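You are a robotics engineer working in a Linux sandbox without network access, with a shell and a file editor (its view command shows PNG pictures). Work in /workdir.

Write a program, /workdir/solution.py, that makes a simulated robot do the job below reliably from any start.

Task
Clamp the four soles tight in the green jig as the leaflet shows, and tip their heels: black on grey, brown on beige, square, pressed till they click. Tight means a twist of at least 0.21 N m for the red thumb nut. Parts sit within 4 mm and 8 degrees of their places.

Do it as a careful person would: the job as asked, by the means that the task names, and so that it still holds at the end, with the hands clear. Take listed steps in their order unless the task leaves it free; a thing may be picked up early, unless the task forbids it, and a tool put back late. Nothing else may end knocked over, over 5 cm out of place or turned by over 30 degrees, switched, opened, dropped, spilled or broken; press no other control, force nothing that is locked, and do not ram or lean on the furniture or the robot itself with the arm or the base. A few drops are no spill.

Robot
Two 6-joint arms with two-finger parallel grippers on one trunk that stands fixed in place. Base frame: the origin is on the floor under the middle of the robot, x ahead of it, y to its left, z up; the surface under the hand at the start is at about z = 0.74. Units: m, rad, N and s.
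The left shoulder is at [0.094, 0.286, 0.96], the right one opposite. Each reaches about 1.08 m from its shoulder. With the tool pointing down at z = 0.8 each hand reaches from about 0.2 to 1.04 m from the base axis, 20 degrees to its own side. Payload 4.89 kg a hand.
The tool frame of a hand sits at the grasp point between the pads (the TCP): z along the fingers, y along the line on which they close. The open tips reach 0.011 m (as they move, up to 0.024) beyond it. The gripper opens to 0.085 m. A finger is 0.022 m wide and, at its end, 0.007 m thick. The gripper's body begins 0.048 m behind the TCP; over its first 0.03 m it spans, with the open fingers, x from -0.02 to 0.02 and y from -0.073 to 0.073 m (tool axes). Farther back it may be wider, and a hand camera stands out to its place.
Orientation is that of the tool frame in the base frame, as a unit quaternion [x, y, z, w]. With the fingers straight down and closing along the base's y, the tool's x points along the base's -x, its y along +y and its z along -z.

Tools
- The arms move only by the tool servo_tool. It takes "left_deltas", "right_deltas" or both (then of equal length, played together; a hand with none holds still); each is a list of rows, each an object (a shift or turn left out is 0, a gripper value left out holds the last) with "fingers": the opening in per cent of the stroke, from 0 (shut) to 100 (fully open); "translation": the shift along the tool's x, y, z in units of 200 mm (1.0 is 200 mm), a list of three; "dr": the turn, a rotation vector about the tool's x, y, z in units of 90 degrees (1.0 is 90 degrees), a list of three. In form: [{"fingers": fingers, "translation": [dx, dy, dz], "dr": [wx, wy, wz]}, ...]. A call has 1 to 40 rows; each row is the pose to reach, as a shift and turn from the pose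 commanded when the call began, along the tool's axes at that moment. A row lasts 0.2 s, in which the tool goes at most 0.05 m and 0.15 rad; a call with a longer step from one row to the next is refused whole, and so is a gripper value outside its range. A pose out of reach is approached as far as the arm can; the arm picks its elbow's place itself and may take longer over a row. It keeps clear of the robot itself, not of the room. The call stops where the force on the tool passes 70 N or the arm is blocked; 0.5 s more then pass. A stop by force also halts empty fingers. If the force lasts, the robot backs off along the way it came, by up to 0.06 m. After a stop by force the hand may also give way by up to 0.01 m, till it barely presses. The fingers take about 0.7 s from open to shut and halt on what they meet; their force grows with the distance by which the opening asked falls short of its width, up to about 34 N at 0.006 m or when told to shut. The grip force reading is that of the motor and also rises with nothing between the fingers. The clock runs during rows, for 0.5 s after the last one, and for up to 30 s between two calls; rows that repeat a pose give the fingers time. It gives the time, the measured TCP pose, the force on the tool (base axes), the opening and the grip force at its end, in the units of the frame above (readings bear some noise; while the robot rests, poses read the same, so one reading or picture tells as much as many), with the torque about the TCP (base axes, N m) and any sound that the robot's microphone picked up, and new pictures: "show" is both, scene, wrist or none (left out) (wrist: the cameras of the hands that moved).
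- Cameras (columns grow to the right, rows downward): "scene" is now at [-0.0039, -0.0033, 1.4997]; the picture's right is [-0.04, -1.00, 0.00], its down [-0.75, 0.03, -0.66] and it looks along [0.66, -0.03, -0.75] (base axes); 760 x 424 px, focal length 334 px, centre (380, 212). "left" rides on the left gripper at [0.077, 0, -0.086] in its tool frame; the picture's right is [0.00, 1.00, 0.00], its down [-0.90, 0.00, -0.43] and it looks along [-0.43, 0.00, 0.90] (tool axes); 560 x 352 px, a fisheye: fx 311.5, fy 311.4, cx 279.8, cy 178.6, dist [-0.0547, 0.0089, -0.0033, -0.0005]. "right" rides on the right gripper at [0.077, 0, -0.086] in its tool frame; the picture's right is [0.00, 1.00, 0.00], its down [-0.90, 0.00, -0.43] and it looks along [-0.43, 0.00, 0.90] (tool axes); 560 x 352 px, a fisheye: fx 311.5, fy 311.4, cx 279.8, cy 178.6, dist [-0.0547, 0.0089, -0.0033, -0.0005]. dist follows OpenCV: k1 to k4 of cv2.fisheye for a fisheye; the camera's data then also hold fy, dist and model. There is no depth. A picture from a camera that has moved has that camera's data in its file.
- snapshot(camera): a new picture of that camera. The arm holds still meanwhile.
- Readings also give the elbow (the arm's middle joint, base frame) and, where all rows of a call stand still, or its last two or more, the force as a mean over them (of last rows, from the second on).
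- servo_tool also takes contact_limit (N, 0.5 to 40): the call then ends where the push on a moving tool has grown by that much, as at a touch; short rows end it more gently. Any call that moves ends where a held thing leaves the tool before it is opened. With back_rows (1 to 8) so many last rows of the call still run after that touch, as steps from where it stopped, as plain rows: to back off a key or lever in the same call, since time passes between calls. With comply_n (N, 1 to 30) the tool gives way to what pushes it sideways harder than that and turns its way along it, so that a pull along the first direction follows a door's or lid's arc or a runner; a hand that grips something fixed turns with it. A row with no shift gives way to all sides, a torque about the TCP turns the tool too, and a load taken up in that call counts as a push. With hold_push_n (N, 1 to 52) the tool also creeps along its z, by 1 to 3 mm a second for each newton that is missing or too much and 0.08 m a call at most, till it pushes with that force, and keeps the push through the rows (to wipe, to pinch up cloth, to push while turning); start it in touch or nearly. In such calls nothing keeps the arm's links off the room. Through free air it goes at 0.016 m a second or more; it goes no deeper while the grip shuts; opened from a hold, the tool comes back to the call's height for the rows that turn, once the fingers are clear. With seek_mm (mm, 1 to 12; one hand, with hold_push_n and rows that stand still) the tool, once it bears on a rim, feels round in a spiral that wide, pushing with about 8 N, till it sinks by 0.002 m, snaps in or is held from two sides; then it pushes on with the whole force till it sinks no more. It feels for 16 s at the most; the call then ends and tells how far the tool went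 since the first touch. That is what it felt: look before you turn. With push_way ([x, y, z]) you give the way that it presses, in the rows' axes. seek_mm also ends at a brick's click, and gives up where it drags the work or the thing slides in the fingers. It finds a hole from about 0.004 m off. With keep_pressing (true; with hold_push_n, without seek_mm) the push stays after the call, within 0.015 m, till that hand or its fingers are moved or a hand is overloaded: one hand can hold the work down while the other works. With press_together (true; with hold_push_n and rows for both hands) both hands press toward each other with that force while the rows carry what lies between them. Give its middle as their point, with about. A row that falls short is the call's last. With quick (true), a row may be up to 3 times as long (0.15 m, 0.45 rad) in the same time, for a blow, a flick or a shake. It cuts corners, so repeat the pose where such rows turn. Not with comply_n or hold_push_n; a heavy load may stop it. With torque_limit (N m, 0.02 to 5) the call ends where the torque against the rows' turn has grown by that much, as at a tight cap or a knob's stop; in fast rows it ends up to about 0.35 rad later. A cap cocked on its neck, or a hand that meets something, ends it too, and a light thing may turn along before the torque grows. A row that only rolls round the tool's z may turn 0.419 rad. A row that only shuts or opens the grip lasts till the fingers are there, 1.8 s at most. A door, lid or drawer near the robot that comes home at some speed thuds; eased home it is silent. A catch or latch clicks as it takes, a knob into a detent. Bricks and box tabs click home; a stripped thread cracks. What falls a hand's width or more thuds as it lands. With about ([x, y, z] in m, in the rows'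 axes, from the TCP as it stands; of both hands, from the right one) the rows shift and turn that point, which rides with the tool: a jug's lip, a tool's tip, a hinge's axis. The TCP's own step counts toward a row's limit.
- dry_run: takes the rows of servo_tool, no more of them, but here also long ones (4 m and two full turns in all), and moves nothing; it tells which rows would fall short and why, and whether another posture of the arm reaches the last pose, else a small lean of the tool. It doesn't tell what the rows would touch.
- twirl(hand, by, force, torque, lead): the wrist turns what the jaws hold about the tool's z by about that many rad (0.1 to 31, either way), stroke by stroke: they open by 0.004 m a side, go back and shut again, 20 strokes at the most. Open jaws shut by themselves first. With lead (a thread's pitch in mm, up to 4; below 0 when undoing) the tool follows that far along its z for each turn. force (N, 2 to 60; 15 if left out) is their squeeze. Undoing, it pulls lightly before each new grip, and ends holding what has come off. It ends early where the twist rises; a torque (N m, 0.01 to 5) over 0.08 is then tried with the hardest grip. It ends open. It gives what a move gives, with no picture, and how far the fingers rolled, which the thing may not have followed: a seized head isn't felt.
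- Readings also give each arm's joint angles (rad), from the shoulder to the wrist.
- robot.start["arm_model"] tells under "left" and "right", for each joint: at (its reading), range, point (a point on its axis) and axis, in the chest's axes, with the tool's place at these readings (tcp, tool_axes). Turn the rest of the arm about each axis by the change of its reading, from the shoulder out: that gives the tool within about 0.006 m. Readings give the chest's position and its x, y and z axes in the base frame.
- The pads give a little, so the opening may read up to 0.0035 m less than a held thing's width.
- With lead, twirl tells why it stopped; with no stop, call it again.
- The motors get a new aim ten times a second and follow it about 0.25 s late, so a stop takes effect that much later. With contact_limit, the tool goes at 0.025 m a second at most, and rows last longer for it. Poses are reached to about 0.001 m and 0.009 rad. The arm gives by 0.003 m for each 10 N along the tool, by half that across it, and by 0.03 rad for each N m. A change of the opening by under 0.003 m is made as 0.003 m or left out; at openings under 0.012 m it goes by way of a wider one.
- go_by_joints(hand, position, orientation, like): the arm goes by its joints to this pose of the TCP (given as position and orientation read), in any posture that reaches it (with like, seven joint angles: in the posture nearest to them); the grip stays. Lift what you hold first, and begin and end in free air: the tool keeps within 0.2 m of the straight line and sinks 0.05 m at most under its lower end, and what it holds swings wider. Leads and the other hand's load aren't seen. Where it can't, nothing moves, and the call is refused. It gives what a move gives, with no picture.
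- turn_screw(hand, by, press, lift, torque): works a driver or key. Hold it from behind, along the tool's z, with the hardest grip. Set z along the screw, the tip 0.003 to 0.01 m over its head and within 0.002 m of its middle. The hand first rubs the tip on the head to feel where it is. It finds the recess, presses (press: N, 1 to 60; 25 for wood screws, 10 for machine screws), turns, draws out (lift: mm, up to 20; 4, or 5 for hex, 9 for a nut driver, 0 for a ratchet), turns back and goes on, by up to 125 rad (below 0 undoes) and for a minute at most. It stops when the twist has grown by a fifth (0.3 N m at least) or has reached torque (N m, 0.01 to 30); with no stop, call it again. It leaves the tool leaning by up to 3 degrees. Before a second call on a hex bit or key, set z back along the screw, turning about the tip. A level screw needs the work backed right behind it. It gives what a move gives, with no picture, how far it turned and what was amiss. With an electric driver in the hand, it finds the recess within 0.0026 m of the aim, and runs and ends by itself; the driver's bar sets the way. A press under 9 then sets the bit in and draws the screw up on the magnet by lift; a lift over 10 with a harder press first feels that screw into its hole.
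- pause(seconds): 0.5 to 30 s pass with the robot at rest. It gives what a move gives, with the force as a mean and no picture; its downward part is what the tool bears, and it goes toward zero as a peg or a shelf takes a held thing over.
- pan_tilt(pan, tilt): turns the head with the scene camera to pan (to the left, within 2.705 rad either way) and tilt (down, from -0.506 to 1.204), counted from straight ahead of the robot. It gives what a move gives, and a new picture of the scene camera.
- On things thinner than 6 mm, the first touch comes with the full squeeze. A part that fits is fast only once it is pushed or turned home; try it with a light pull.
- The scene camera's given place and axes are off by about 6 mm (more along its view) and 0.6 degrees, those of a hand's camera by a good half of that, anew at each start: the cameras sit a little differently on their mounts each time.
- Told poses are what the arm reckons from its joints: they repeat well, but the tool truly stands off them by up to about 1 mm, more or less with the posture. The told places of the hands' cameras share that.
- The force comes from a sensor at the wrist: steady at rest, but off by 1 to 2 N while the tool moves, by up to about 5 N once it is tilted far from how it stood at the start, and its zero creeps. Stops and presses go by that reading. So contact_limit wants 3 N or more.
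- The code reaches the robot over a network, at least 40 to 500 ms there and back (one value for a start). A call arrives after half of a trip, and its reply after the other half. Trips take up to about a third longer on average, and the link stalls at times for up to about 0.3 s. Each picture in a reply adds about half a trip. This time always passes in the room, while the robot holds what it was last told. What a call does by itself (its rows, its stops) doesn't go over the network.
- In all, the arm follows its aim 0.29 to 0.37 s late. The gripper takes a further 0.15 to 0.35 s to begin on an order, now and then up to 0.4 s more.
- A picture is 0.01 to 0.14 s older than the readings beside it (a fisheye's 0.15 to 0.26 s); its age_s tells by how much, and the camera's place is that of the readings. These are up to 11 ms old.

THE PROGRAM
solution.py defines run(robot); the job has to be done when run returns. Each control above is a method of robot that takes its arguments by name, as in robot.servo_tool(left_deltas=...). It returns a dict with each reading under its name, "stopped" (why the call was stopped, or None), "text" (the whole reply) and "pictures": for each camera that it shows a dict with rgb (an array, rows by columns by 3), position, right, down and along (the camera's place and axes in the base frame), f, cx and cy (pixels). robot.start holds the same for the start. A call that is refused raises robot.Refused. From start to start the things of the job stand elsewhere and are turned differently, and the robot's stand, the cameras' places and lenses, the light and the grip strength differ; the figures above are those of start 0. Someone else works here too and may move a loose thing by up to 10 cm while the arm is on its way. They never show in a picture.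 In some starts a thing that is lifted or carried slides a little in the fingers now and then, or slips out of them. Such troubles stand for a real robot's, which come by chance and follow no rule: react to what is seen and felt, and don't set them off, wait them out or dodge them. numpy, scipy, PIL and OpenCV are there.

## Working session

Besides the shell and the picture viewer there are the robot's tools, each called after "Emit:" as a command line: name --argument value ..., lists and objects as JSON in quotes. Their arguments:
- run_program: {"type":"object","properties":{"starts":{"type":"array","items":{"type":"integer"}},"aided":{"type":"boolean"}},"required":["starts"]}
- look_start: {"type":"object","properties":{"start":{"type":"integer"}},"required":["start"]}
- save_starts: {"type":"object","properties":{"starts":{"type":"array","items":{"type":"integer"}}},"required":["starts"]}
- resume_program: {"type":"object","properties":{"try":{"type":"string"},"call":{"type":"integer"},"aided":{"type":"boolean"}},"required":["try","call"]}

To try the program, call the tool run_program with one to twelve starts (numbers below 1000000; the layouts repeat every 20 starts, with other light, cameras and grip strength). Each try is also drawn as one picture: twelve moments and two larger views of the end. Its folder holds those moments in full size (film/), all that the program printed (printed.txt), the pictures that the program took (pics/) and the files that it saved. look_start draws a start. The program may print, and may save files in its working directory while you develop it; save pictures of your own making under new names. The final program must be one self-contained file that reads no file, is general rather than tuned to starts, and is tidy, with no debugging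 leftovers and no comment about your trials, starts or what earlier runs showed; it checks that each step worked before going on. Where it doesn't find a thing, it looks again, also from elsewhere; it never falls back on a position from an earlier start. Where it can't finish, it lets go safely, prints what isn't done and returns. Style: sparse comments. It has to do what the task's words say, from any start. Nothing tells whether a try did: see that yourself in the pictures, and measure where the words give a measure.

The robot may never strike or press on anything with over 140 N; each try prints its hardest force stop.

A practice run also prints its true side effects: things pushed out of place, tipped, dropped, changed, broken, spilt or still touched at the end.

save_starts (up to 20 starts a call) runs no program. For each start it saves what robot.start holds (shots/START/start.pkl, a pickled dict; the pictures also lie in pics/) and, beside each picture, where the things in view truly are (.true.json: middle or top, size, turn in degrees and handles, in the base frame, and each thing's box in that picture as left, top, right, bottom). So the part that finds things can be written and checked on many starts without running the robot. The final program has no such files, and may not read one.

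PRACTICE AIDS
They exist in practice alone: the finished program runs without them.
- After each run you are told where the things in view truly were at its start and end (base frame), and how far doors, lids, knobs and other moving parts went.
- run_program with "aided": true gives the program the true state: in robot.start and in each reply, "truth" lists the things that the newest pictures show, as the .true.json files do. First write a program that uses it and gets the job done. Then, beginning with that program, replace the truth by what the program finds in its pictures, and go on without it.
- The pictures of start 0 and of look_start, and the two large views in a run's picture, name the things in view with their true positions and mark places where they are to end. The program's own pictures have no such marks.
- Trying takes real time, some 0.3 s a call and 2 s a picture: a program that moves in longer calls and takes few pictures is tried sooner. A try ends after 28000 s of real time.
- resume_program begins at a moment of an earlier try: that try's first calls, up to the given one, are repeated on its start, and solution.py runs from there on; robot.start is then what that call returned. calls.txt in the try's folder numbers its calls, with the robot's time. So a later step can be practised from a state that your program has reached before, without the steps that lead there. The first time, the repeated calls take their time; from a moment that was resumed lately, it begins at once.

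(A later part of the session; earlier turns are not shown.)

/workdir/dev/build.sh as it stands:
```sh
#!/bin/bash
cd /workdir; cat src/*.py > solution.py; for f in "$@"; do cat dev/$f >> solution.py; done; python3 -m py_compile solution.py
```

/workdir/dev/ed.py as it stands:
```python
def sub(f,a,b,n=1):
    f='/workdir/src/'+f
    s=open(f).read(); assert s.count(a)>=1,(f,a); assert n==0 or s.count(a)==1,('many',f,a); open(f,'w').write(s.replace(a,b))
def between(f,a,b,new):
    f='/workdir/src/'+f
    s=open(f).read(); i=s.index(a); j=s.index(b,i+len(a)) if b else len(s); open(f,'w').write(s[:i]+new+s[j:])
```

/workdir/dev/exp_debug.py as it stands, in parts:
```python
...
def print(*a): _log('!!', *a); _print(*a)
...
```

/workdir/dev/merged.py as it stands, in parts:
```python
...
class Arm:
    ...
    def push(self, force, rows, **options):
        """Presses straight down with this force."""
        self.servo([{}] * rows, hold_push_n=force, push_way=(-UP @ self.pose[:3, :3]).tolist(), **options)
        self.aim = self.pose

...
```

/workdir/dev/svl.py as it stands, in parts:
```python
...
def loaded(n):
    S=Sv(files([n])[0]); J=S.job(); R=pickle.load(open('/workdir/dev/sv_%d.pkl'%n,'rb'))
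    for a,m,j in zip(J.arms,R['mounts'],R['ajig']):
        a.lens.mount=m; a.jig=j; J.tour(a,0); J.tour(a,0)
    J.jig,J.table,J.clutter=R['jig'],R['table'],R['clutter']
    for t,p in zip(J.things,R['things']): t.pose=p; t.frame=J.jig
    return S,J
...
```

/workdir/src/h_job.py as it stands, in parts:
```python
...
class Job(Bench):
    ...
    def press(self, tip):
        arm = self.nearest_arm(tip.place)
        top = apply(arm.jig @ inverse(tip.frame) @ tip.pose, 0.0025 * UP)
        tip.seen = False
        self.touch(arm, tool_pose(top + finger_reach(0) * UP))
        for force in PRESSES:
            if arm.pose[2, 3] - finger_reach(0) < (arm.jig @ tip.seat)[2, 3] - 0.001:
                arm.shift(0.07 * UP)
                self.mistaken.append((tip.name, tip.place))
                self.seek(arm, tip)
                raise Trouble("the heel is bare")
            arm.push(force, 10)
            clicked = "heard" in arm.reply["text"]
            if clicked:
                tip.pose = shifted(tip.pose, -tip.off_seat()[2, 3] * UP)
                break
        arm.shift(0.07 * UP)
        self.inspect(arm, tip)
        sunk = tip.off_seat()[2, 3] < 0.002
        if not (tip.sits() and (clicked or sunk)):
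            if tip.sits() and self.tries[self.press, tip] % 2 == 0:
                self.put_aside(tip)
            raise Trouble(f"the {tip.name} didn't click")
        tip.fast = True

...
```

Emit:
run_program --starts '[640,641,642,643,644,645,646,647,648,649]'

```text
start 640: the program ran to its end; ended at 1291 s after 342 calls; force stops 0; side effects: none; picture: runs/049_start640/film.png
truly, at the start (base frame, m): left grey sandal sole middle [0.618, 0.263, 0.763], turned -178.0 degrees; right grey sandal sole middle [0.618, -0.263, 0.763], turned 179.0 degrees; left beige sandal sole middle [0.618, 0.369, 0.763], turned 179.0 degrees; right beige sandal sole middle [0.561, -0.402, 0.763], turned 180.0 degrees; clamp bar middle [0.792, 0.123, 0.747], turned 90.0 degrees; red thumb nut middle [0.814, 0.35, 0.749], turned -23.0 degrees; red thumb nut middle [0.628, 0.453, 0.749], turned 167.0 degrees; black peg tip middle [0.806, -0.231, 0.748], turned 64.0 degrees; black peg tip middle [0.862, -0.427, 0.748], turned -114.0 degrees; brown peg tip middle [0.904, -0.268, 0.748], turned -102.0 degrees; brown peg tip middle [0.571, -0.046, 0.76], turned 11.0 degrees; water coupling middle [0.645, 0.525, 0.772], turned 90.0 degrees; seat core middle [0.55, 0.525, 0.748], turned -90.0 degrees; copper sprue bush middle [0.7, 0.525, 0.762], turned -90.0 degrees; drilled holder middle [0.705, 0.525, 0.753], turned -90.0 degrees; cavity block middle [0.55, 0.602, 0.766], turned -90.0 degrees
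truly, at the end (base frame, m): left grey sandal sole middle [0.619, 0.144, 0.775], turned -180.0 degrees; right grey sandal sole middle [0.618, 0.047, 0.775], turned -180.0 degrees; left beige sandal sole middle [0.618, -0.046, 0.775], turned -180.0 degrees; right beige sandal sole middle [0.618, -0.144, 0.775], turned 180.0 degrees; clamp bar middle [0.658, 0.0, 0.773], turned 90.0 degrees; red thumb nut middle [0.658, 0.095, 0.789], turned -48.0 degrees; red thumb nut middle [0.658, -0.095, 0.789], turned 133.0 degrees; black peg tip middle [0.723, 0.049, 0.794], turned 90.0 degrees; black peg tip middle [0.724, 0.143, 0.794], turned -90.0 degrees; brown peg tip middle [0.724, -0.047, 0.794], turned -180.0 degrees; brown peg tip middle [0.723, -0.143, 0.796], turned 0.0 degrees; cavity block middle [0.55, 0.602, 0.766], turned -90.0 degrees; brass thumb nut middle [0.53, 0.69, 0.749], turned 90.0 degrees; seat core middle [0.55, 0.525, 0.748], turned -90.0 degrees; core pin middle [0.53, 0.765, 0.758], turned -90.0 degrees; water coupling middle [0.645, 0.525, 0.772], turned 90.0 degrees
The soles are clamped and the heels are tipped.

start 641: the program ran to its end; ended at 1510 s after 389 calls; force stops 0; side effects: none; picture: runs/049_start641/film.png
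truly, at the start (base frame, m): left grey sandal sole middle [0.624, 0.363, 0.763], turned 179.0 degrees; right grey sandal sole middle [0.611, -0.161, 0.763], turned 179.0 degrees; left beige sandal sole middle [0.585, 0.5, 0.763], turned 163.0 degrees; right beige sandal sole middle [0.581, -0.276, 0.763], turned 175.0 degrees; clamp bar middle [0.809, 0.079, 0.747], turned -91.0 degrees; red thumb nut middle [0.879, 0.485, 0.749], turned -140.0 degrees; red thumb nut middle [0.888, 0.388, 0.749], turned -25.0 degrees; black peg tip middle [0.694, 0.002, 0.76], turned -5.0 degrees; black peg tip middle [0.612, -0.066, 0.76], turned 38.0 degrees; brown peg tip middle [0.771, 0.065, 0.748], turned -88.0 degrees; brown peg tip middle [0.747, -0.343, 0.748], turned 85.0 degrees; water coupling middle [0.645, 0.625, 0.772], turned 90.0 degrees; copper sprue bush middle [0.7, 0.625, 0.762], turned -90.0 degrees; guide pillar middle [0.765, 0.625, 0.792], turned -90.0 degrees; seat core middle [0.55, 0.625, 0.748], turned -90.0 degrees; drilled holder middle [0.705, 0.625, 0.753], turned -90.0 degrees
truly, at the end (base frame, m): left grey sandal sole middle [0.618, 0.243, 0.775], turned -180.0 degrees; right grey sandal sole middle [0.618, 0.146, 0.775], turned -180.0 degrees; left beige sandal sole middle [0.619, 0.054, 0.775], turned 180.0 degrees; right beige sandal sole middle [0.618, -0.043, 0.775], turned -180.0 degrees; clamp bar middle [0.657, 0.1, 0.773], turned -90.0 degrees; red thumb nut middle [0.658, 0.195, 0.789], turned -144.0 degrees; red thumb nut middle [0.658, 0.005, 0.789], turned -31.0 degrees; black peg tip middle [0.723, 0.243, 0.794], turned 0.0 degrees; black peg tip middle [0.724, 0.148, 0.794], turned 1.0 degrees; brown peg tip middle [0.725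, 0.052, 0.794], turned -90.0 degrees; brown peg tip middle [0.723, -0.042, 0.794], turned 90.0 degrees; seat core middle [0.55, 0.625, 0.748], turned -90.0 degrees; cavity block middle [0.55, 0.702, 0.766], turned -90.0 degrees; water coupling middle [0.645, 0.625, 0.772], turned 90.0 degrees; brass thumb nut middle [0.53, 0.79, 0.749], turned 90.0 degrees; cavity block middle [0.65, 0.702, 0.766], turned 90.0 degrees
Trying to move the black tip aside: the black tip wasn't caught.
The soles are clamped and the heels are tipped.

start 642: the program ran to its end; ended at 1586 s after 377 calls; force stops 0; side effects: none; picture: runs/049_start642/film.png
truly, at the start (base frame, m): left grey sandal sole middle [0.649, 0.11, 0.763], turned 180.0 degrees; right grey sandal sole middle [0.549, -0.376, 0.764], turned 171.0 degrees; left beige sandal sole middle [0.504, 0.226, 0.763], turned -173.0 degrees; right beige sandal sole middle [0.547, -0.537, 0.763], turned 18.0 degrees; clamp bar middle [0.795, -0.136, 0.747], turned -91.0 degrees; red thumb nut middle [0.841, 0.164, 0.749], turned -71.0 degrees; red thumb nut middle [0.959, 0.165, 0.749], turned 54.0 degrees; black peg tip middle [0.865, -0.461, 0.748], turned 152.0 degrees; black peg tip middle [0.727, -0.275, 0.76], turned 26.0 degrees; brown peg tip middle [0.641, -0.12, 0.76], turned 159.0 degrees; brown peg tip middle [0.671, -0.264, 0.76], turned -8.0 degrees; water coupling middle [0.645, 0.375, 0.772], turned 90.0 degrees; seat core middle [0.55, 0.375, 0.748], turned -90.0 degrees; tip holder middle [0.805, -0.465, 0.753], turned -90.0 degrees; copper sprue bush middle [0.7, 0.375, 0.762], turned -90.0 degrees; cavity block middle [0.55, 0.452, 0.766], turned -90.0 degrees
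truly, at the end (base frame, m): left grey sandal sole middle [0.618, -0.006, 0.775], turned -180.0 degrees; right grey sandal sole middle [0.618, -0.103, 0.775], turned -180.0 degrees; left beige sandal sole middle [0.618, -0.196, 0.775], turned -180.0 degrees; right beige sandal sole middle [0.618, -0.294, 0.775], turned -180.0 degrees; clamp bar middle [0.658, -0.151, 0.773], turned -90.0 degrees; red thumb nut middle [0.658, -0.055, 0.789], turned -85.0 degrees; red thumb nut middle [0.658, -0.245, 0.789], turned 22.0 degrees; black peg tip middle [0.724, -0.102, 0.794], turned 179.0 degrees; black peg tip middle [0.724, -0.007, 0.794], turned 89.0 degrees; brown peg tip middle [0.724, -0.197, 0.794], turned -180.0 degrees; brown peg tip middle [0.724, -0.291, 0.794], turned 0.0 degrees; core pin middle [0.53, 0.615, 0.758], turned -90.0 degrees; brass thumb nut middle [0.53, 0.54, 0.749], turned 90.0 degrees; cavity block middle [0.55, 0.452, 0.766], turned -90.0 degrees; cavity block middle [0.65, 0.452, 0.766], turned 90.0 degrees; seat core middle [0.55, 0.375, 0.748], turned -90.0 degrees
The soles are clamped and the heels are tipped.

start 643: the program ran to its end; ended at 1379 s after 344 calls; force stops 0; side effects: none; picture: runs/049_start643/film.png
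truly, at the start (base frame, m): left grey sandal sole middle [0.631, 0.213, 0.763], turned -180.0 degrees; right grey sandal sole middle [0.641, -0.312, 0.763], turned 180.0 degrees; left beige sandal sole middle [0.639, 0.343, 0.763], turned 172.0 degrees; right beige sandal sole middle [0.569, -0.444, 0.763], turned 175.0 degrees; clamp bar middle [0.791, -0.04, 0.747], turned -89.0 degrees; red thumb nut middle [0.952, 0.238, 0.749], turned 81.0 degrees; red thumb nut middle [0.829, 0.229, 0.749], turned 104.0 degrees; black peg tip middle [0.602, -0.157, 0.76], turned 102.0 degrees; black peg tip middle [0.869, -0.347, 0.748], turned 81.0 degrees; brown peg tip middle [0.772, -0.398, 0.748], turned 6.0 degrees; brown peg tip middle [0.887, -0.459, 0.748], turned 27.0 degrees; water coupling middle [0.645, 0.475, 0.772], turned 90.0 degrees; guide pillar middle [0.765, 0.475, 0.792], turned -90.0 degrees; copper sprue bush middle [0.7, 0.475, 0.762], turned -90.0 degrees; drilled holder middle [0.705, 0.475, 0.753], turned -90.0 degrees; seat core middle [0.55, 0.475, 0.748], turned -90.0 degrees
truly, at the end (base frame, m): left grey sandal sole middle [0.619, 0.094, 0.775], turned -179.0 degrees; right grey sandal sole middle [0.619, -0.003, 0.775], turned -180.0 degrees; left beige sandal sole middle [0.619, -0.096, 0.775], turned -180.0 degrees; right beige sandal sole middle [0.619, -0.194, 0.775], turned -180.0 degrees; clamp bar middle [0.658, -0.049, 0.773], turned -90.0 degrees; red thumb nut middle [0.658, -0.145, 0.789], turned 81.0 degrees; red thumb nut middle [0.658, 0.045, 0.789], turned 89.0 degrees; black peg tip middle [0.725, -0.002, 0.794], turned 90.0 degrees; black peg tip middle [0.725, 0.093, 0.794], turned 90.0 degrees; brown peg tip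 middle [0.724, -0.097, 0.794], turned 0.0 degrees; cavity block middle [0.55, 0.552, 0.766], turned -90.0 degrees; brass thumb nut middle [0.53, 0.64, 0.749], turned 90.0 degrees; core pin middle [0.53, 0.715, 0.758], turned -90.0 degrees; seat core middle [0.55, 0.475, 0.748], turned -90.0 degrees; cavity block middle [0.65, 0.552, 0.766], turned 90.0 degrees; water coupling middle [0.645, 0.475, 0.772], turned 90.0 degrees
The soles are clamped and the heels are tipped.

start 644: the program ran to its end; ended at 1481 s after 397 calls; force stops 0; side effects: none; picture: runs/049_start644/film.png
truly, at the start (base frame, m): left grey sandal sole middle [0.658, 0.316, 0.763], turned 174.0 degrees; right grey sandal sole middle [0.741, -0.207, 0.763], turned -180.0 degrees; left beige sandal sole middle [0.629, 0.44, 0.763], turned 175.0 degrees; right beige sandal sole middle [0.743, -0.311, 0.763], turned -179.0 degrees; clamp bar middle [0.912, 0.047, 0.747], turned -90.0 degrees; red thumb nut middle [0.881, 0.322, 0.749], turned -95.0 degrees; red thumb nut middle [0.942, 0.387, 0.749], turned -87.0 degrees; black peg tip middle [0.869, 0.044, 0.748], turned -61.0 degrees; black peg tip middle [0.933, -0.381, 0.748], turned -28.0 degrees; brown peg tip middle [0.887, -0.026, 0.748], turned 65.0 degrees; brown peg tip middle [0.668, -0.393, 0.748], turned 117.0 degrees; tip holder middle [0.905, -0.265, 0.753], turned -90.0 degrees; seat core middle [0.65, 0.575, 0.748], turned -90.0 degrees; water coupling middle [0.745, 0.575, 0.772], turned 90.0 degrees; copper sprue bush middle [0.8, 0.575, 0.762], turned -90.0 degrees
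truly, at the end (base frame, m): left grey sandal sole middle [0.719, 0.195, 0.775], turned 180.0 degrees; right grey sandal sole middle [0.718, 0.096, 0.775], turned -180.0 degrees; left beige sandal sole middle [0.718, 0.003, 0.775], turned 180.0 degrees; right beige sandal sole middle [0.719, -0.094, 0.775], turned 180.0 degrees; clamp bar middle [0.758, 0.051, 0.773], turned -90.0 degrees; red thumb nut middle [0.758, 0.145, 0.789], turned -112.0 degrees; red thumb nut middle [0.758, -0.045, 0.789], turned -108.0 degrees; black peg tip middle [0.823, 0.098, 0.794], turned -90.0 degrees; black peg tip middle [0.825, 0.193, 0.795], turned 0.0 degrees; brown peg tip middle [0.823, 0.002, 0.794], turned 90.0 degrees; cavity block middle [0.65, 0.652, 0.766], turned -90.0 degrees; seat core middle [0.65, 0.575, 0.748], turned -90.0 degrees; brass thumb nut middle [0.63, 0.74, 0.749], turned 90.0 degrees; cavity block middle [0.75, 0.652, 0.766], turned 90.0 degrees; copper sprue bush middle [0.8, 0.575, 0.762], turned -90.0 degrees
Trying to put the left beige sole in its place: the fingers met something above the left beige sole.
The soles are clamped and the heels are tipped.

start 645: the program ran to its end; ended at 1439 s after 378 calls; force stops 0; side effects: none; picture: runs/049_start645/film.png
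truly, at the start (base frame, m): left grey sandal sole middle [0.618, 0.363, 0.763], turned -178.0 degrees; right grey sandal sole middle [0.595, -0.167, 0.763], turned 175.0 degrees; left beige sandal sole middle [0.548, 0.494, 0.763], turned -179.0 degrees; right beige sandal sole middle [0.606, -0.32, 0.763], turned 20.0 degrees; clamp bar middle [0.806, 0.137, 0.747], turned -91.0 degrees; red thumb nut middle [0.947, 0.369, 0.749], turned -80.0 degrees; red thumb nut middle [0.79, 0.406, 0.749], turned 94.0 degrees; black peg tip middle [0.605, -0.004, 0.76], turned -104.0 degrees; black peg tip middle [0.833, -0.154, 0.748], turned -100.0 degrees; brown peg tip middle [0.704, 0.012, 0.76], turned -128.0 degrees; brown peg tip middle [0.772, 0.008, 0.748], turned 123.0 degrees; seat core middle [0.55, 0.625, 0.748], turned -90.0 degrees; water coupling middle [0.645, 0.625, 0.772], turned 90.0 degrees; cavity block middle [0.55, 0.702, 0.766], turned -90.0 degrees; copper sprue bush middle [0.7, 0.625, 0.762], turned -90.0 degrees; drilled holder middle [0.705, 0.625, 0.753], turned -90.0 degrees
truly, at the end (base frame, m): left grey sandal sole middle [0.619, 0.244, 0.775], turned 180.0 degrees; right grey sandal sole middle [0.618, 0.146, 0.775], turned -180.0 degrees; left beige sandal sole middle [0.618, 0.053, 0.775], turned 180.0 degrees; right beige sandal sole middle [0.618, -0.044, 0.775], turned 180.0 degrees; clamp bar middle [0.657, 0.1, 0.773], turned -90.0 degrees; red thumb nut middle [0.658, 0.005, 0.789], turned -85.0 degrees; red thumb nut middle [0.658, 0.195, 0.789], turned 66.0 degrees; black peg tip middle [0.724, 0.148, 0.794], turned -90.0 degrees; black peg tip middle [0.725, 0.243, 0.795], turned -90.0 degrees; brown peg tip middle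 [0.723, 0.051, 0.794], turned 0.0 degrees; brown peg tip middle [0.723, -0.043, 0.794], turned 90.0 degrees; seat core middle [0.55, 0.625, 0.748], turned -90.0 degrees; cavity block middle [0.55, 0.702, 0.766], turned -90.0 degrees; water coupling middle [0.645, 0.625, 0.772], turned 90.0 degrees; brass thumb nut middle [0.53, 0.79, 0.749], turned 90.0 degrees; cavity block middle [0.65, 0.702, 0.766], turned 90.0 degrees
The soles are clamped and the heels are tipped.

start 646: the program ran to its end; ended at 1412 s after 345 calls; force stops 0; side effects: none; picture: runs/049_start646/film.png
truly, at the start (base frame, m): left grey sandal sole middle [0.571, 0.26, 0.763], turned -179.0 degrees; right grey sandal sole middle [0.668, -0.263, 0.763], turned 179.0 degrees; left beige sandal sole middle [0.665, 0.368, 0.763], turned 179.0 degrees; right beige sandal sole middle [0.666, -0.372, 0.763], turned 179.0 degrees; clamp bar middle [0.85, 0.0, 0.747], turned -90.0 degrees; red thumb nut middle [0.651, 0.457, 0.749], turned 31.0 degrees; red thumb nut middle [0.883, 0.402, 0.749], turned 120.0 degrees; black peg tip middle [0.713, -0.073, 0.76], turned 75.0 degrees; black peg tip middle [0.854, -0.2, 0.748], turned 110.0 degrees; brown peg tip middle [0.776, 0.143, 0.76], turned 66.0 degrees; brown peg tip middle [0.634, -0.445, 0.748], turned -79.0 degrees; water coupling middle [0.695, 0.525, 0.772], turned 90.0 degrees; guide pillar middle [0.815, 0.525, 0.792], turned -90.0 degrees; copper sprue bush middle [0.75, 0.525, 0.762], turned -90.0 degrees; drilled holder middle [0.755, 0.525, 0.753], turned -90.0 degrees; seat core middle [0.6, 0.525, 0.748], turned -90.0 degrees
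truly, at the end (base frame, m): left grey sandal sole middle [0.668, 0.143, 0.775], turned 180.0 degrees; right grey sandal sole middle [0.668, 0.046, 0.775], turned 180.0 degrees; left beige sandal sole middle [0.669, -0.046, 0.775], turned 180.0 degrees; right beige sandal sole middle [0.668, -0.144, 0.775], turned 180.0 degrees; clamp bar middle [0.707, -0.001, 0.773], turned -90.0 degrees; red thumb nut middle [0.708, -0.095, 0.789], turned 14.0 degrees; red thumb nut middle [0.708, 0.095, 0.789], turned 121.0 degrees; black peg tip middle [0.773, 0.141, 0.794], turned 0.0 degrees; black peg tip middle [0.773, 0.047, 0.794], turned 90.0 degrees; brown peg tip middle [0.773, -0.143, 0.794], turned 90.0 degrees; brown peg tip middle [0.775, -0.047, 0.794], turned -91.0 degrees; cavity block middle [0.6, 0.602, 0.766], turned -90.0 degrees; brass thumb nut middle [0.58, 0.69, 0.749], turned 90.0 degrees; seat core middle [0.6, 0.525, 0.748], turned -90.0 degrees; core pin middle [0.58, 0.765, 0.758], turned -90.0 degrees; water coupling middle [0.695, 0.525, 0.772], turned 90.0 degrees
The soles are clamped and the heels are tipped.

start 647: the program ran to its end; ended at 1501 s after 418 calls; force stops 0; side effects: none; picture: runs/049_start647/film.png
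truly, at the start (base frame, m): left grey sandal sole middle [0.618, 0.213, 0.763], turned -178.0 degrees; right grey sandal sole middle [0.618, -0.313, 0.763], turned 179.0 degrees; left beige sandal sole middle [0.592, 0.342, 0.763], turned 172.0 degrees; right beige sandal sole middle [0.608, -0.422, 0.763], turned 178.0 degrees; clamp bar middle [0.802, -0.06, 0.747], turned -92.0 degrees; red thumb nut middle [0.786, 0.229, 0.749], turned -131.0 degrees; red thumb nut middle [0.83, 0.3, 0.749], turned -76.0 degrees; black peg tip middle [0.791, -0.25, 0.748], turned 117.0 degrees; black peg tip middle [0.719, -0.104, 0.76], turned -144.0 degrees; brown peg tip middle [0.776, -0.511, 0.748], turned -64.0 degrees; brown peg tip middle [0.848, -0.286, 0.748], turned 42.0 degrees; water coupling middle [0.645, 0.475, 0.772], turned 90.0 degrees; seat core middle [0.55, 0.475, 0.748], turned -90.0 degrees; copper sprue bush middle [0.7, 0.475, 0.762], turned -90.0 degrees; guide pillar middle [0.765, 0.475, 0.792], turned -90.0 degrees; drilled holder middle [0.705, 0.475, 0.753], turned -90.0 degrees
truly, at the end (base frame, m): left grey sandal sole middle [0.618, 0.093, 0.775], turned -180.0 degrees; right grey sandal sole middle [0.618, -0.004, 0.775], turned 180.0 degrees; left beige sandal sole middle [0.619, -0.096, 0.775], turned 180.0 degrees; right beige sandal sole middle [0.618, -0.194, 0.775], turned 180.0 degrees; clamp bar middle [0.658, -0.05, 0.773], turned -90.0 degrees; red thumb nut middle [0.658, -0.145, 0.789], turned -139.0 degrees; red thumb nut middle [0.658, 0.045, 0.789], turned -84.0 degrees; black peg tip middle [0.724, -0.003, 0.794], turned -1.0 degrees; black peg tip middle [0.723, 0.092, 0.794], turned -179.0 degrees; brown peg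 tip middle [0.725, -0.097, 0.794], turned -90.0 degrees; brown peg tip middle [0.723, -0.193, 0.794], turned 1.0 degrees; cavity block middle [0.55, 0.552, 0.766], turned -90.0 degrees; brass thumb nut middle [0.53, 0.64, 0.749], turned 90.0 degrees; core pin middle [0.53, 0.715, 0.758], turned -90.0 degrees; seat core middle [0.55, 0.475, 0.748], turned -90.0 degrees; cavity block middle [0.65, 0.552, 0.766], turned 90.0 degrees
Trying to put the red nut in its place: the red nut slipped out.
Trying to set a black tip on the right grey sole: the black tip slipped out.
The soles are clamped and the heels are tipped.

start 648: the program ran to its end; ended at 1483 s after 364 calls; force stops 0; side effects: none; picture: runs/049_start648/film.png
truly, at the start (base frame, m): left grey sandal sole middle [0.536, 0.297, 0.763], turned 7.0 degrees; right grey sandal sole middle [0.639, -0.209, 0.763], turned 0.0 degrees; left beige sandal sole middle [0.661, 0.464, 0.763], turned -169.0 degrees; right beige sandal sole middle [0.681, -0.326, 0.763], turned 172.0 degrees; clamp bar middle [0.844, 0.056, 0.747], turned -88.0 degrees; red thumb nut middle [0.942, 0.451, 0.749], turned -72.0 degrees; red thumb nut middle [1.001, 0.358, 0.749], turned -81.0 degrees; black peg tip middle [0.924, -0.307, 0.748], turned 146.0 degrees; black peg tip middle [0.815, -0.15, 0.748], turned 43.0 degrees; brown peg tip middle [0.921, -0.356, 0.748], turned 92.0 degrees; brown peg tip middle [0.881, -0.347, 0.748], turned -136.0 degrees; water coupling middle [0.695, 0.575, 0.772], turned 90.0 degrees; seat core middle [0.6, 0.575, 0.748], turned -90.0 degrees; copper sprue bush middle [0.75, 0.575, 0.762], turned -90.0 degrees; drilled holder middle [0.755, 0.575, 0.753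], turned -90.0 degrees; guide pillar middle [0.815, 0.575, 0.792], turned -90.0 degrees
truly, at the end (base frame, m): left grey sandal sole middle [0.668, 0.194, 0.775], turned 180.0 degrees; right grey sandal sole middle [0.669, 0.096, 0.775], turned 180.0 degrees; left beige sandal sole middle [0.668, 0.003, 0.775], turned 180.0 degrees; right beige sandal sole middle [0.669, -0.093, 0.775], turned 180.0 degrees; clamp bar middle [0.707, 0.05, 0.773], turned -90.0 degrees; red thumb nut middle [0.708, 0.145, 0.789], turned -104.0 degrees; red thumb nut middle [0.708, -0.045, 0.789], turned -62.0 degrees; black peg tip middle [0.774, 0.192, 0.795], turned -180.0 degrees; black peg tip middle [0.775, 0.097, 0.795], turned 90.0 degrees; brown peg tip middle [0.774, 0.002, 0.794], turned 90.0 degrees; brown peg tip middle [0.775, -0.092, 0.794], turned -90.0 degrees; cavity block middle [0.6, 0.652, 0.766], turned -90.0 degrees; seat core middle [0.6, 0.575, 0.748], turned -90.0 degrees; brass thumb nut middle [0.58, 0.74, 0.749], turned 90.0 degrees; water coupling middle [0.695, 0.575, 0.772], turned 90.0 degrees; core pin middle [0.58, 0.815, 0.758], turned -90.0 degrees
The soles are clamped and the heels are tipped.

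start 649: the program ran to its end; ended at 1699 s after 454 calls; force stops 0; side effects: none; picture: runs/049_start649/film.png
truly, at the start (base frame, m): left grey sandal sole middle [0.609, 0.217, 0.763], turned 179.0 degrees; right grey sandal sole middle [0.599, -0.319, 0.763], turned 173.0 degrees; left beige sandal sole middle [0.859, 0.354, 0.763], turned -12.0 degrees; right beige sandal sole middle [0.544, -0.485, 0.763], turned 13.0 degrees; clamp bar middle [0.798, -0.047, 0.747], turned -91.0 degrees; red thumb nut middle [0.773, 0.181, 0.749], turned 108.0 degrees; red thumb nut middle [0.833, 0.248, 0.749], turned 4.0 degrees; black peg tip middle [0.832, -0.188, 0.752], turned 174.0 degrees; black peg tip middle [0.741, -0.198, 0.76], turned -156.0 degrees; brown peg tip middle [0.682, -0.059, 0.76], turned -121.0 degrees; brown peg tip middle [0.853, -0.449, 0.748], turned 79.0 degrees; water coupling middle [0.645, 0.475, 0.772], turned 90.0 degrees; copper sprue bush middle [0.7, 0.475, 0.762], turned -90.0 degrees; seat core middle [0.55, 0.475, 0.748], turned -90.0 degrees; guide pillar middle [0.765, 0.475, 0.792], turned -90.0 degrees; drilled holder middle [0.705, 0.475, 0.753], turned -90.0 degrees
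truly, at the end (base frame, m): left grey sandal sole middle [0.618, 0.094, 0.775], turned 180.0 degrees; right grey sandal sole middle [0.618, -0.004, 0.775], turned 180.0 degrees; left beige sandal sole middle [0.618, -0.097, 0.775], turned 180.0 degrees; right beige sandal sole middle [0.618, -0.193, 0.775], turned -180.0 degrees; clamp bar middle [0.658, -0.05, 0.773], turned -90.0 degrees; red thumb nut middle [0.658, 0.045, 0.789], turned 74.0 degrees; red thumb nut middle [0.658, -0.145, 0.789], turned 6.0 degrees; black peg tip middle [0.724, -0.003, 0.794], turned 0.0 degrees; black peg tip middle [0.724, 0.093, 0.794], turned 180.0 degrees; brown peg tip middle [0.723, -0.098, 0.794], turned -90.0 degrees; cavity block middle [0.55, 0.552, 0.766], turned -90.0 degrees; brass thumb nut middle [0.53, 0.64, 0.749], turned 90.0 degrees; core pin middle [0.53, 0.715, 0.758], turned -90.0 degrees; seat core middle [0.55, 0.475, 0.748], turned -90.0 degrees; cavity block middle [0.65, 0.552, 0.766], turned 90.0 degrees; water coupling middle [0.645, 0.475, 0.772], turned 90.0 degrees
Trying to move the black tip aside: the black tip slipped out.
Trying to set a black tip on the right grey sole: the fingers met something above the black tip.
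Trying to set a black tip on the right grey sole: the black tip slipped out.
Trying to set a black tip on the right grey sole: the black tip slipped out.
The soles are clamped and the heels are tipped.
```

```bash
cd /workdir; cp solution.py bak/solution_049.py
cat > dev/lastpics.py <<'E'
import sys,glob,cv2,numpy as np
ims=[]
for r in sys.argv[1:]:
    f=sorted(glob.glob('/workdir/runs/%s/pics/*_right.png'%r)+glob.glob('/workdir/runs/%s/pics/*_left.png'%r))[-1]
    im=cv2.rotate(cv2.imread(f),cv2.ROTATE_180); cv2.putText(im,r+' '+f.split('/')[-1],(5,18),0,.55,(0,255,255),2); ims.append(im)
while len(ims)%2: ims.append(ims[0]*0)
cv2.imwrite('/workdir/v/last.png',np.vstack([np.hstack(ims[i:i+2]) for i in range(0,len(ims),2)]))
E
python3 dev/lastpics.py 049_start640 049_start643 049_start644 049_start649; tail -22 runs/049_start640/calls.txt | tr '\n' ';'
```

```text
321 1244.4 s servo_tool;322 1247.7 s servo_tool;323 1248.8 s servo_tool;324 1249.9 s servo_tool;325 1251.0 s servo_tool;326 1254.7 s servo_tool;327 1256.5 s servo_tool;328 1258.0 s servo_tool;329 1259.2 s servo_tool;330 1261.2 s servo_tool;331 1264.7 s servo_tool;332 1268.4 s servo_tool;333 1269.3 s servo_tool;334 1270.4 s servo_tool;335 1271.5 s servo_tool;336 1272.6 s servo_tool;337 1274.9 s servo_tool;338 1277.6 s servo_tool;339 1279.1 s servo_tool;340 1281.3 s servo_tool;341 1284.8 s servo_tool;342 1291.0 s servo_tool;
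```

View /workdir/v/last.png

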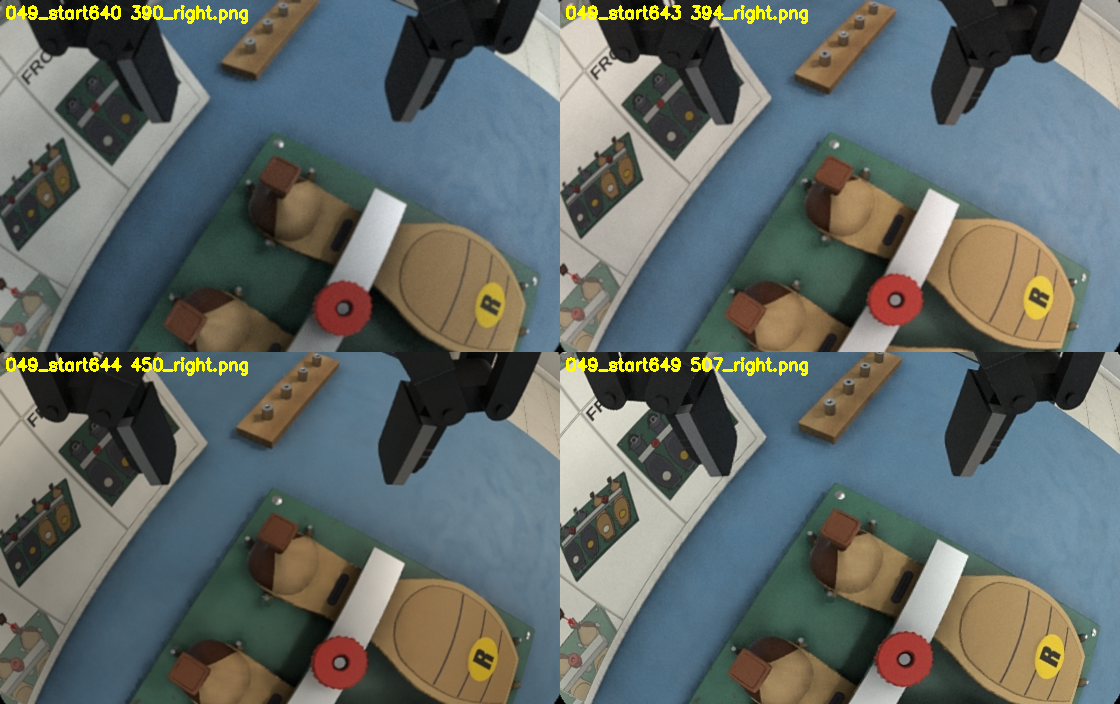

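```bash
cd /workdir; cat > solution.py <<'E'
def tips(reply):
    for t in reply.get('truth') or []:
        if 'peg tip' in t['name']: print('  ', t['name'], t['centre'], 'yaw', t['yaw'], 'tilt', t['tilt'])
def short(reply):
    print([l[:110] for l in reply['text'].split('\n') if l.startswith(('right_position', 'right_contact', 'heard', 'stopped'))])
def run(robot):
    short(robot.start)
    up = [{'translation': [0, 0, -0.2]}, {'translation': [0, 0, -0.4]}] + [{'translation': [0, 0, -0.4]}] * 2
    r = robot.servo_tool(right_deltas=up)
    r = robot.servo_tool(right_deltas=[{'fingers': 100}], show='both'); short(r); tips(r)
    robot.servo_tool(right_deltas=[{'fingers': 0}])
    short(robot.servo_tool(right_deltas=[{'translation': [0, 0, 0.0125 * i]} for i in range(1, 37)], contact_limit=3))
    for f in (30, 45):
        short(robot.servo_tool(right_deltas=[{}] * 10, hold_push_n=f))
    robot.servo_tool(right_deltas=up)
    r = robot.servo_tool(right_deltas=[{'fingers': 100}], show='both'); tips(r)
E
```

```text
(no output)
```

Emit:
resume_program --try "049_start640" --call 338 --aided true

```text
start 640: the program ran to its end; ended at 1298 s after 8 calls; force stops 0; side effects: none; picture: runs/050_start640/film.png
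truly, at the start (base frame, m): left grey sandal sole middle [0.618, 0.263, 0.763], turned -178.0 degrees; right grey sandal sole middle [0.618, -0.263, 0.763], turned 179.0 degrees; left beige sandal sole middle [0.618, 0.369, 0.763], turned 179.0 degrees; right beige sandal sole middle [0.561, -0.402, 0.763], turned 180.0 degrees; clamp bar middle [0.792, 0.123, 0.747], turned 90.0 degrees; red thumb nut middle [0.814, 0.35, 0.749], turned -23.0 degrees; red thumb nut middle [0.628, 0.453, 0.749], turned 167.0 degrees; black peg tip middle [0.806, -0.231, 0.748], turned 64.0 degrees; black peg tip middle [0.862, -0.427, 0.748], turned -114.0 degrees; brown peg tip middle [0.904, -0.268, 0.748], turned -102.0 degrees; brown peg tip middle [0.571, -0.046, 0.76], turned 11.0 degrees; water coupling middle [0.645, 0.525, 0.772], turned 90.0 degrees; seat core middle [0.55, 0.525, 0.748], turned -90.0 degrees; copper sprue bush middle [0.7, 0.525, 0.762], turned -90.0 degrees; drilled holder middle [0.705, 0.525, 0.753], turned -90.0 degrees; cavity block middle [0.55, 0.602, 0.766], turned -90.0 degrees
truly, at the end (base frame, m): left grey sandal sole middle [0.619, 0.144, 0.775], turned -180.0 degrees; right grey sandal sole middle [0.618, 0.047, 0.775], turned -180.0 degrees; left beige sandal sole middle [0.618, -0.046, 0.775], turned -180.0 degrees; right beige sandal sole middle [0.618, -0.143, 0.775], turned 180.0 degrees; clamp bar middle [0.658, 0.0, 0.773], turned 90.0 degrees; red thumb nut middle [0.658, 0.095, 0.789], turned -48.0 degrees; red thumb nut middle [0.658, -0.095, 0.789], turned 133.0 degrees; black peg tip middle [0.723, 0.049, 0.794], turned 90.0 degrees; black peg tip middle [0.724, 0.143, 0.794], turned -90.0 degrees; brown peg tip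 middle [0.724, -0.047, 0.794], turned -180.0 degrees; brown peg tip middle [0.724, -0.142, 0.794], turned 0.0 degrees; tip holder middle [0.832, -0.319, 0.753], turned -86.0 degrees; tipping leaflet middle [0.924, 0.01, 0.873], turned -89.0 degrees; cavity block middle [0.55, 0.602, 0.766], turned -90.0 degrees; brass thumb nut middle [0.53, 0.69, 0.749], turned 90.0 degrees; seat core middle [0.55, 0.525, 0.748], turned -90.0 degrees
['right_position: [0.7229, -0.1441, 0.8284]', 'right_contact_force: [-1.2, -0.9, 15.7]', 'heard: snap']
['right_position: [0.7228, -0.1449, 0.9014]', 'right_contact_force: [0.9, 0.3, 1.2]']
   black peg tip [0.723, 0.049, 0.794] yaw 90.0 tilt 0
   black peg tip [0.724, 0.143, 0.794] yaw -90.0 tilt 0
   brown peg tip [0.724, -0.047, 0.794] yaw -180.0 tilt 0
   brown peg tip [0.723, -0.143, 0.796] yaw 0.0 tilt 0
['right_position: [0.7224, -0.1449, 0.8286]', 'right_contact_force: [0.8, 0.1, 2.1]', 'stopped in row 32 (right hand): the force on the tool changed by as much as was asked; the commanded pose now ']
['right_position: [0.7228, -0.1445, 0.827]', 'right_contact_force: [-7.1, -2.0, 30.7]']
['right_position: [0.7232, -0.1444, 0.8269]', 'right_contact_force: [-10.1, -3.0, 44.8]']
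   black peg tip [0.723, 0.049, 0.794] yaw 90.0 tilt 0
   black peg tip [0.724, 0.143, 0.794] yaw -90.0 tilt 0
   brown peg tip [0.724, -0.047, 0.794] yaw -180.0 tilt 0
   brown peg tip [0.724, -0.142, 0.794] yaw 0.0 tilt 0
```

```bash
cd /workdir; python3 - <<'E'
import sys; sys.path.insert(0,'/workdir/dev')
from ed import *
sub('h_job.py','''            if clicked:
                tip.pose''','''            if clicked:
                if not arm.stopped:
                    arm.push(force, 6)
                tip.pose''')
E
dev/build.sh; cp solution.py bak/solution_051.py; diff bak/solution_049.py solution.py
```

```text
1726a1727,1728
>                 if not arm.stopped:
>                     arm.push(force, 6)
```

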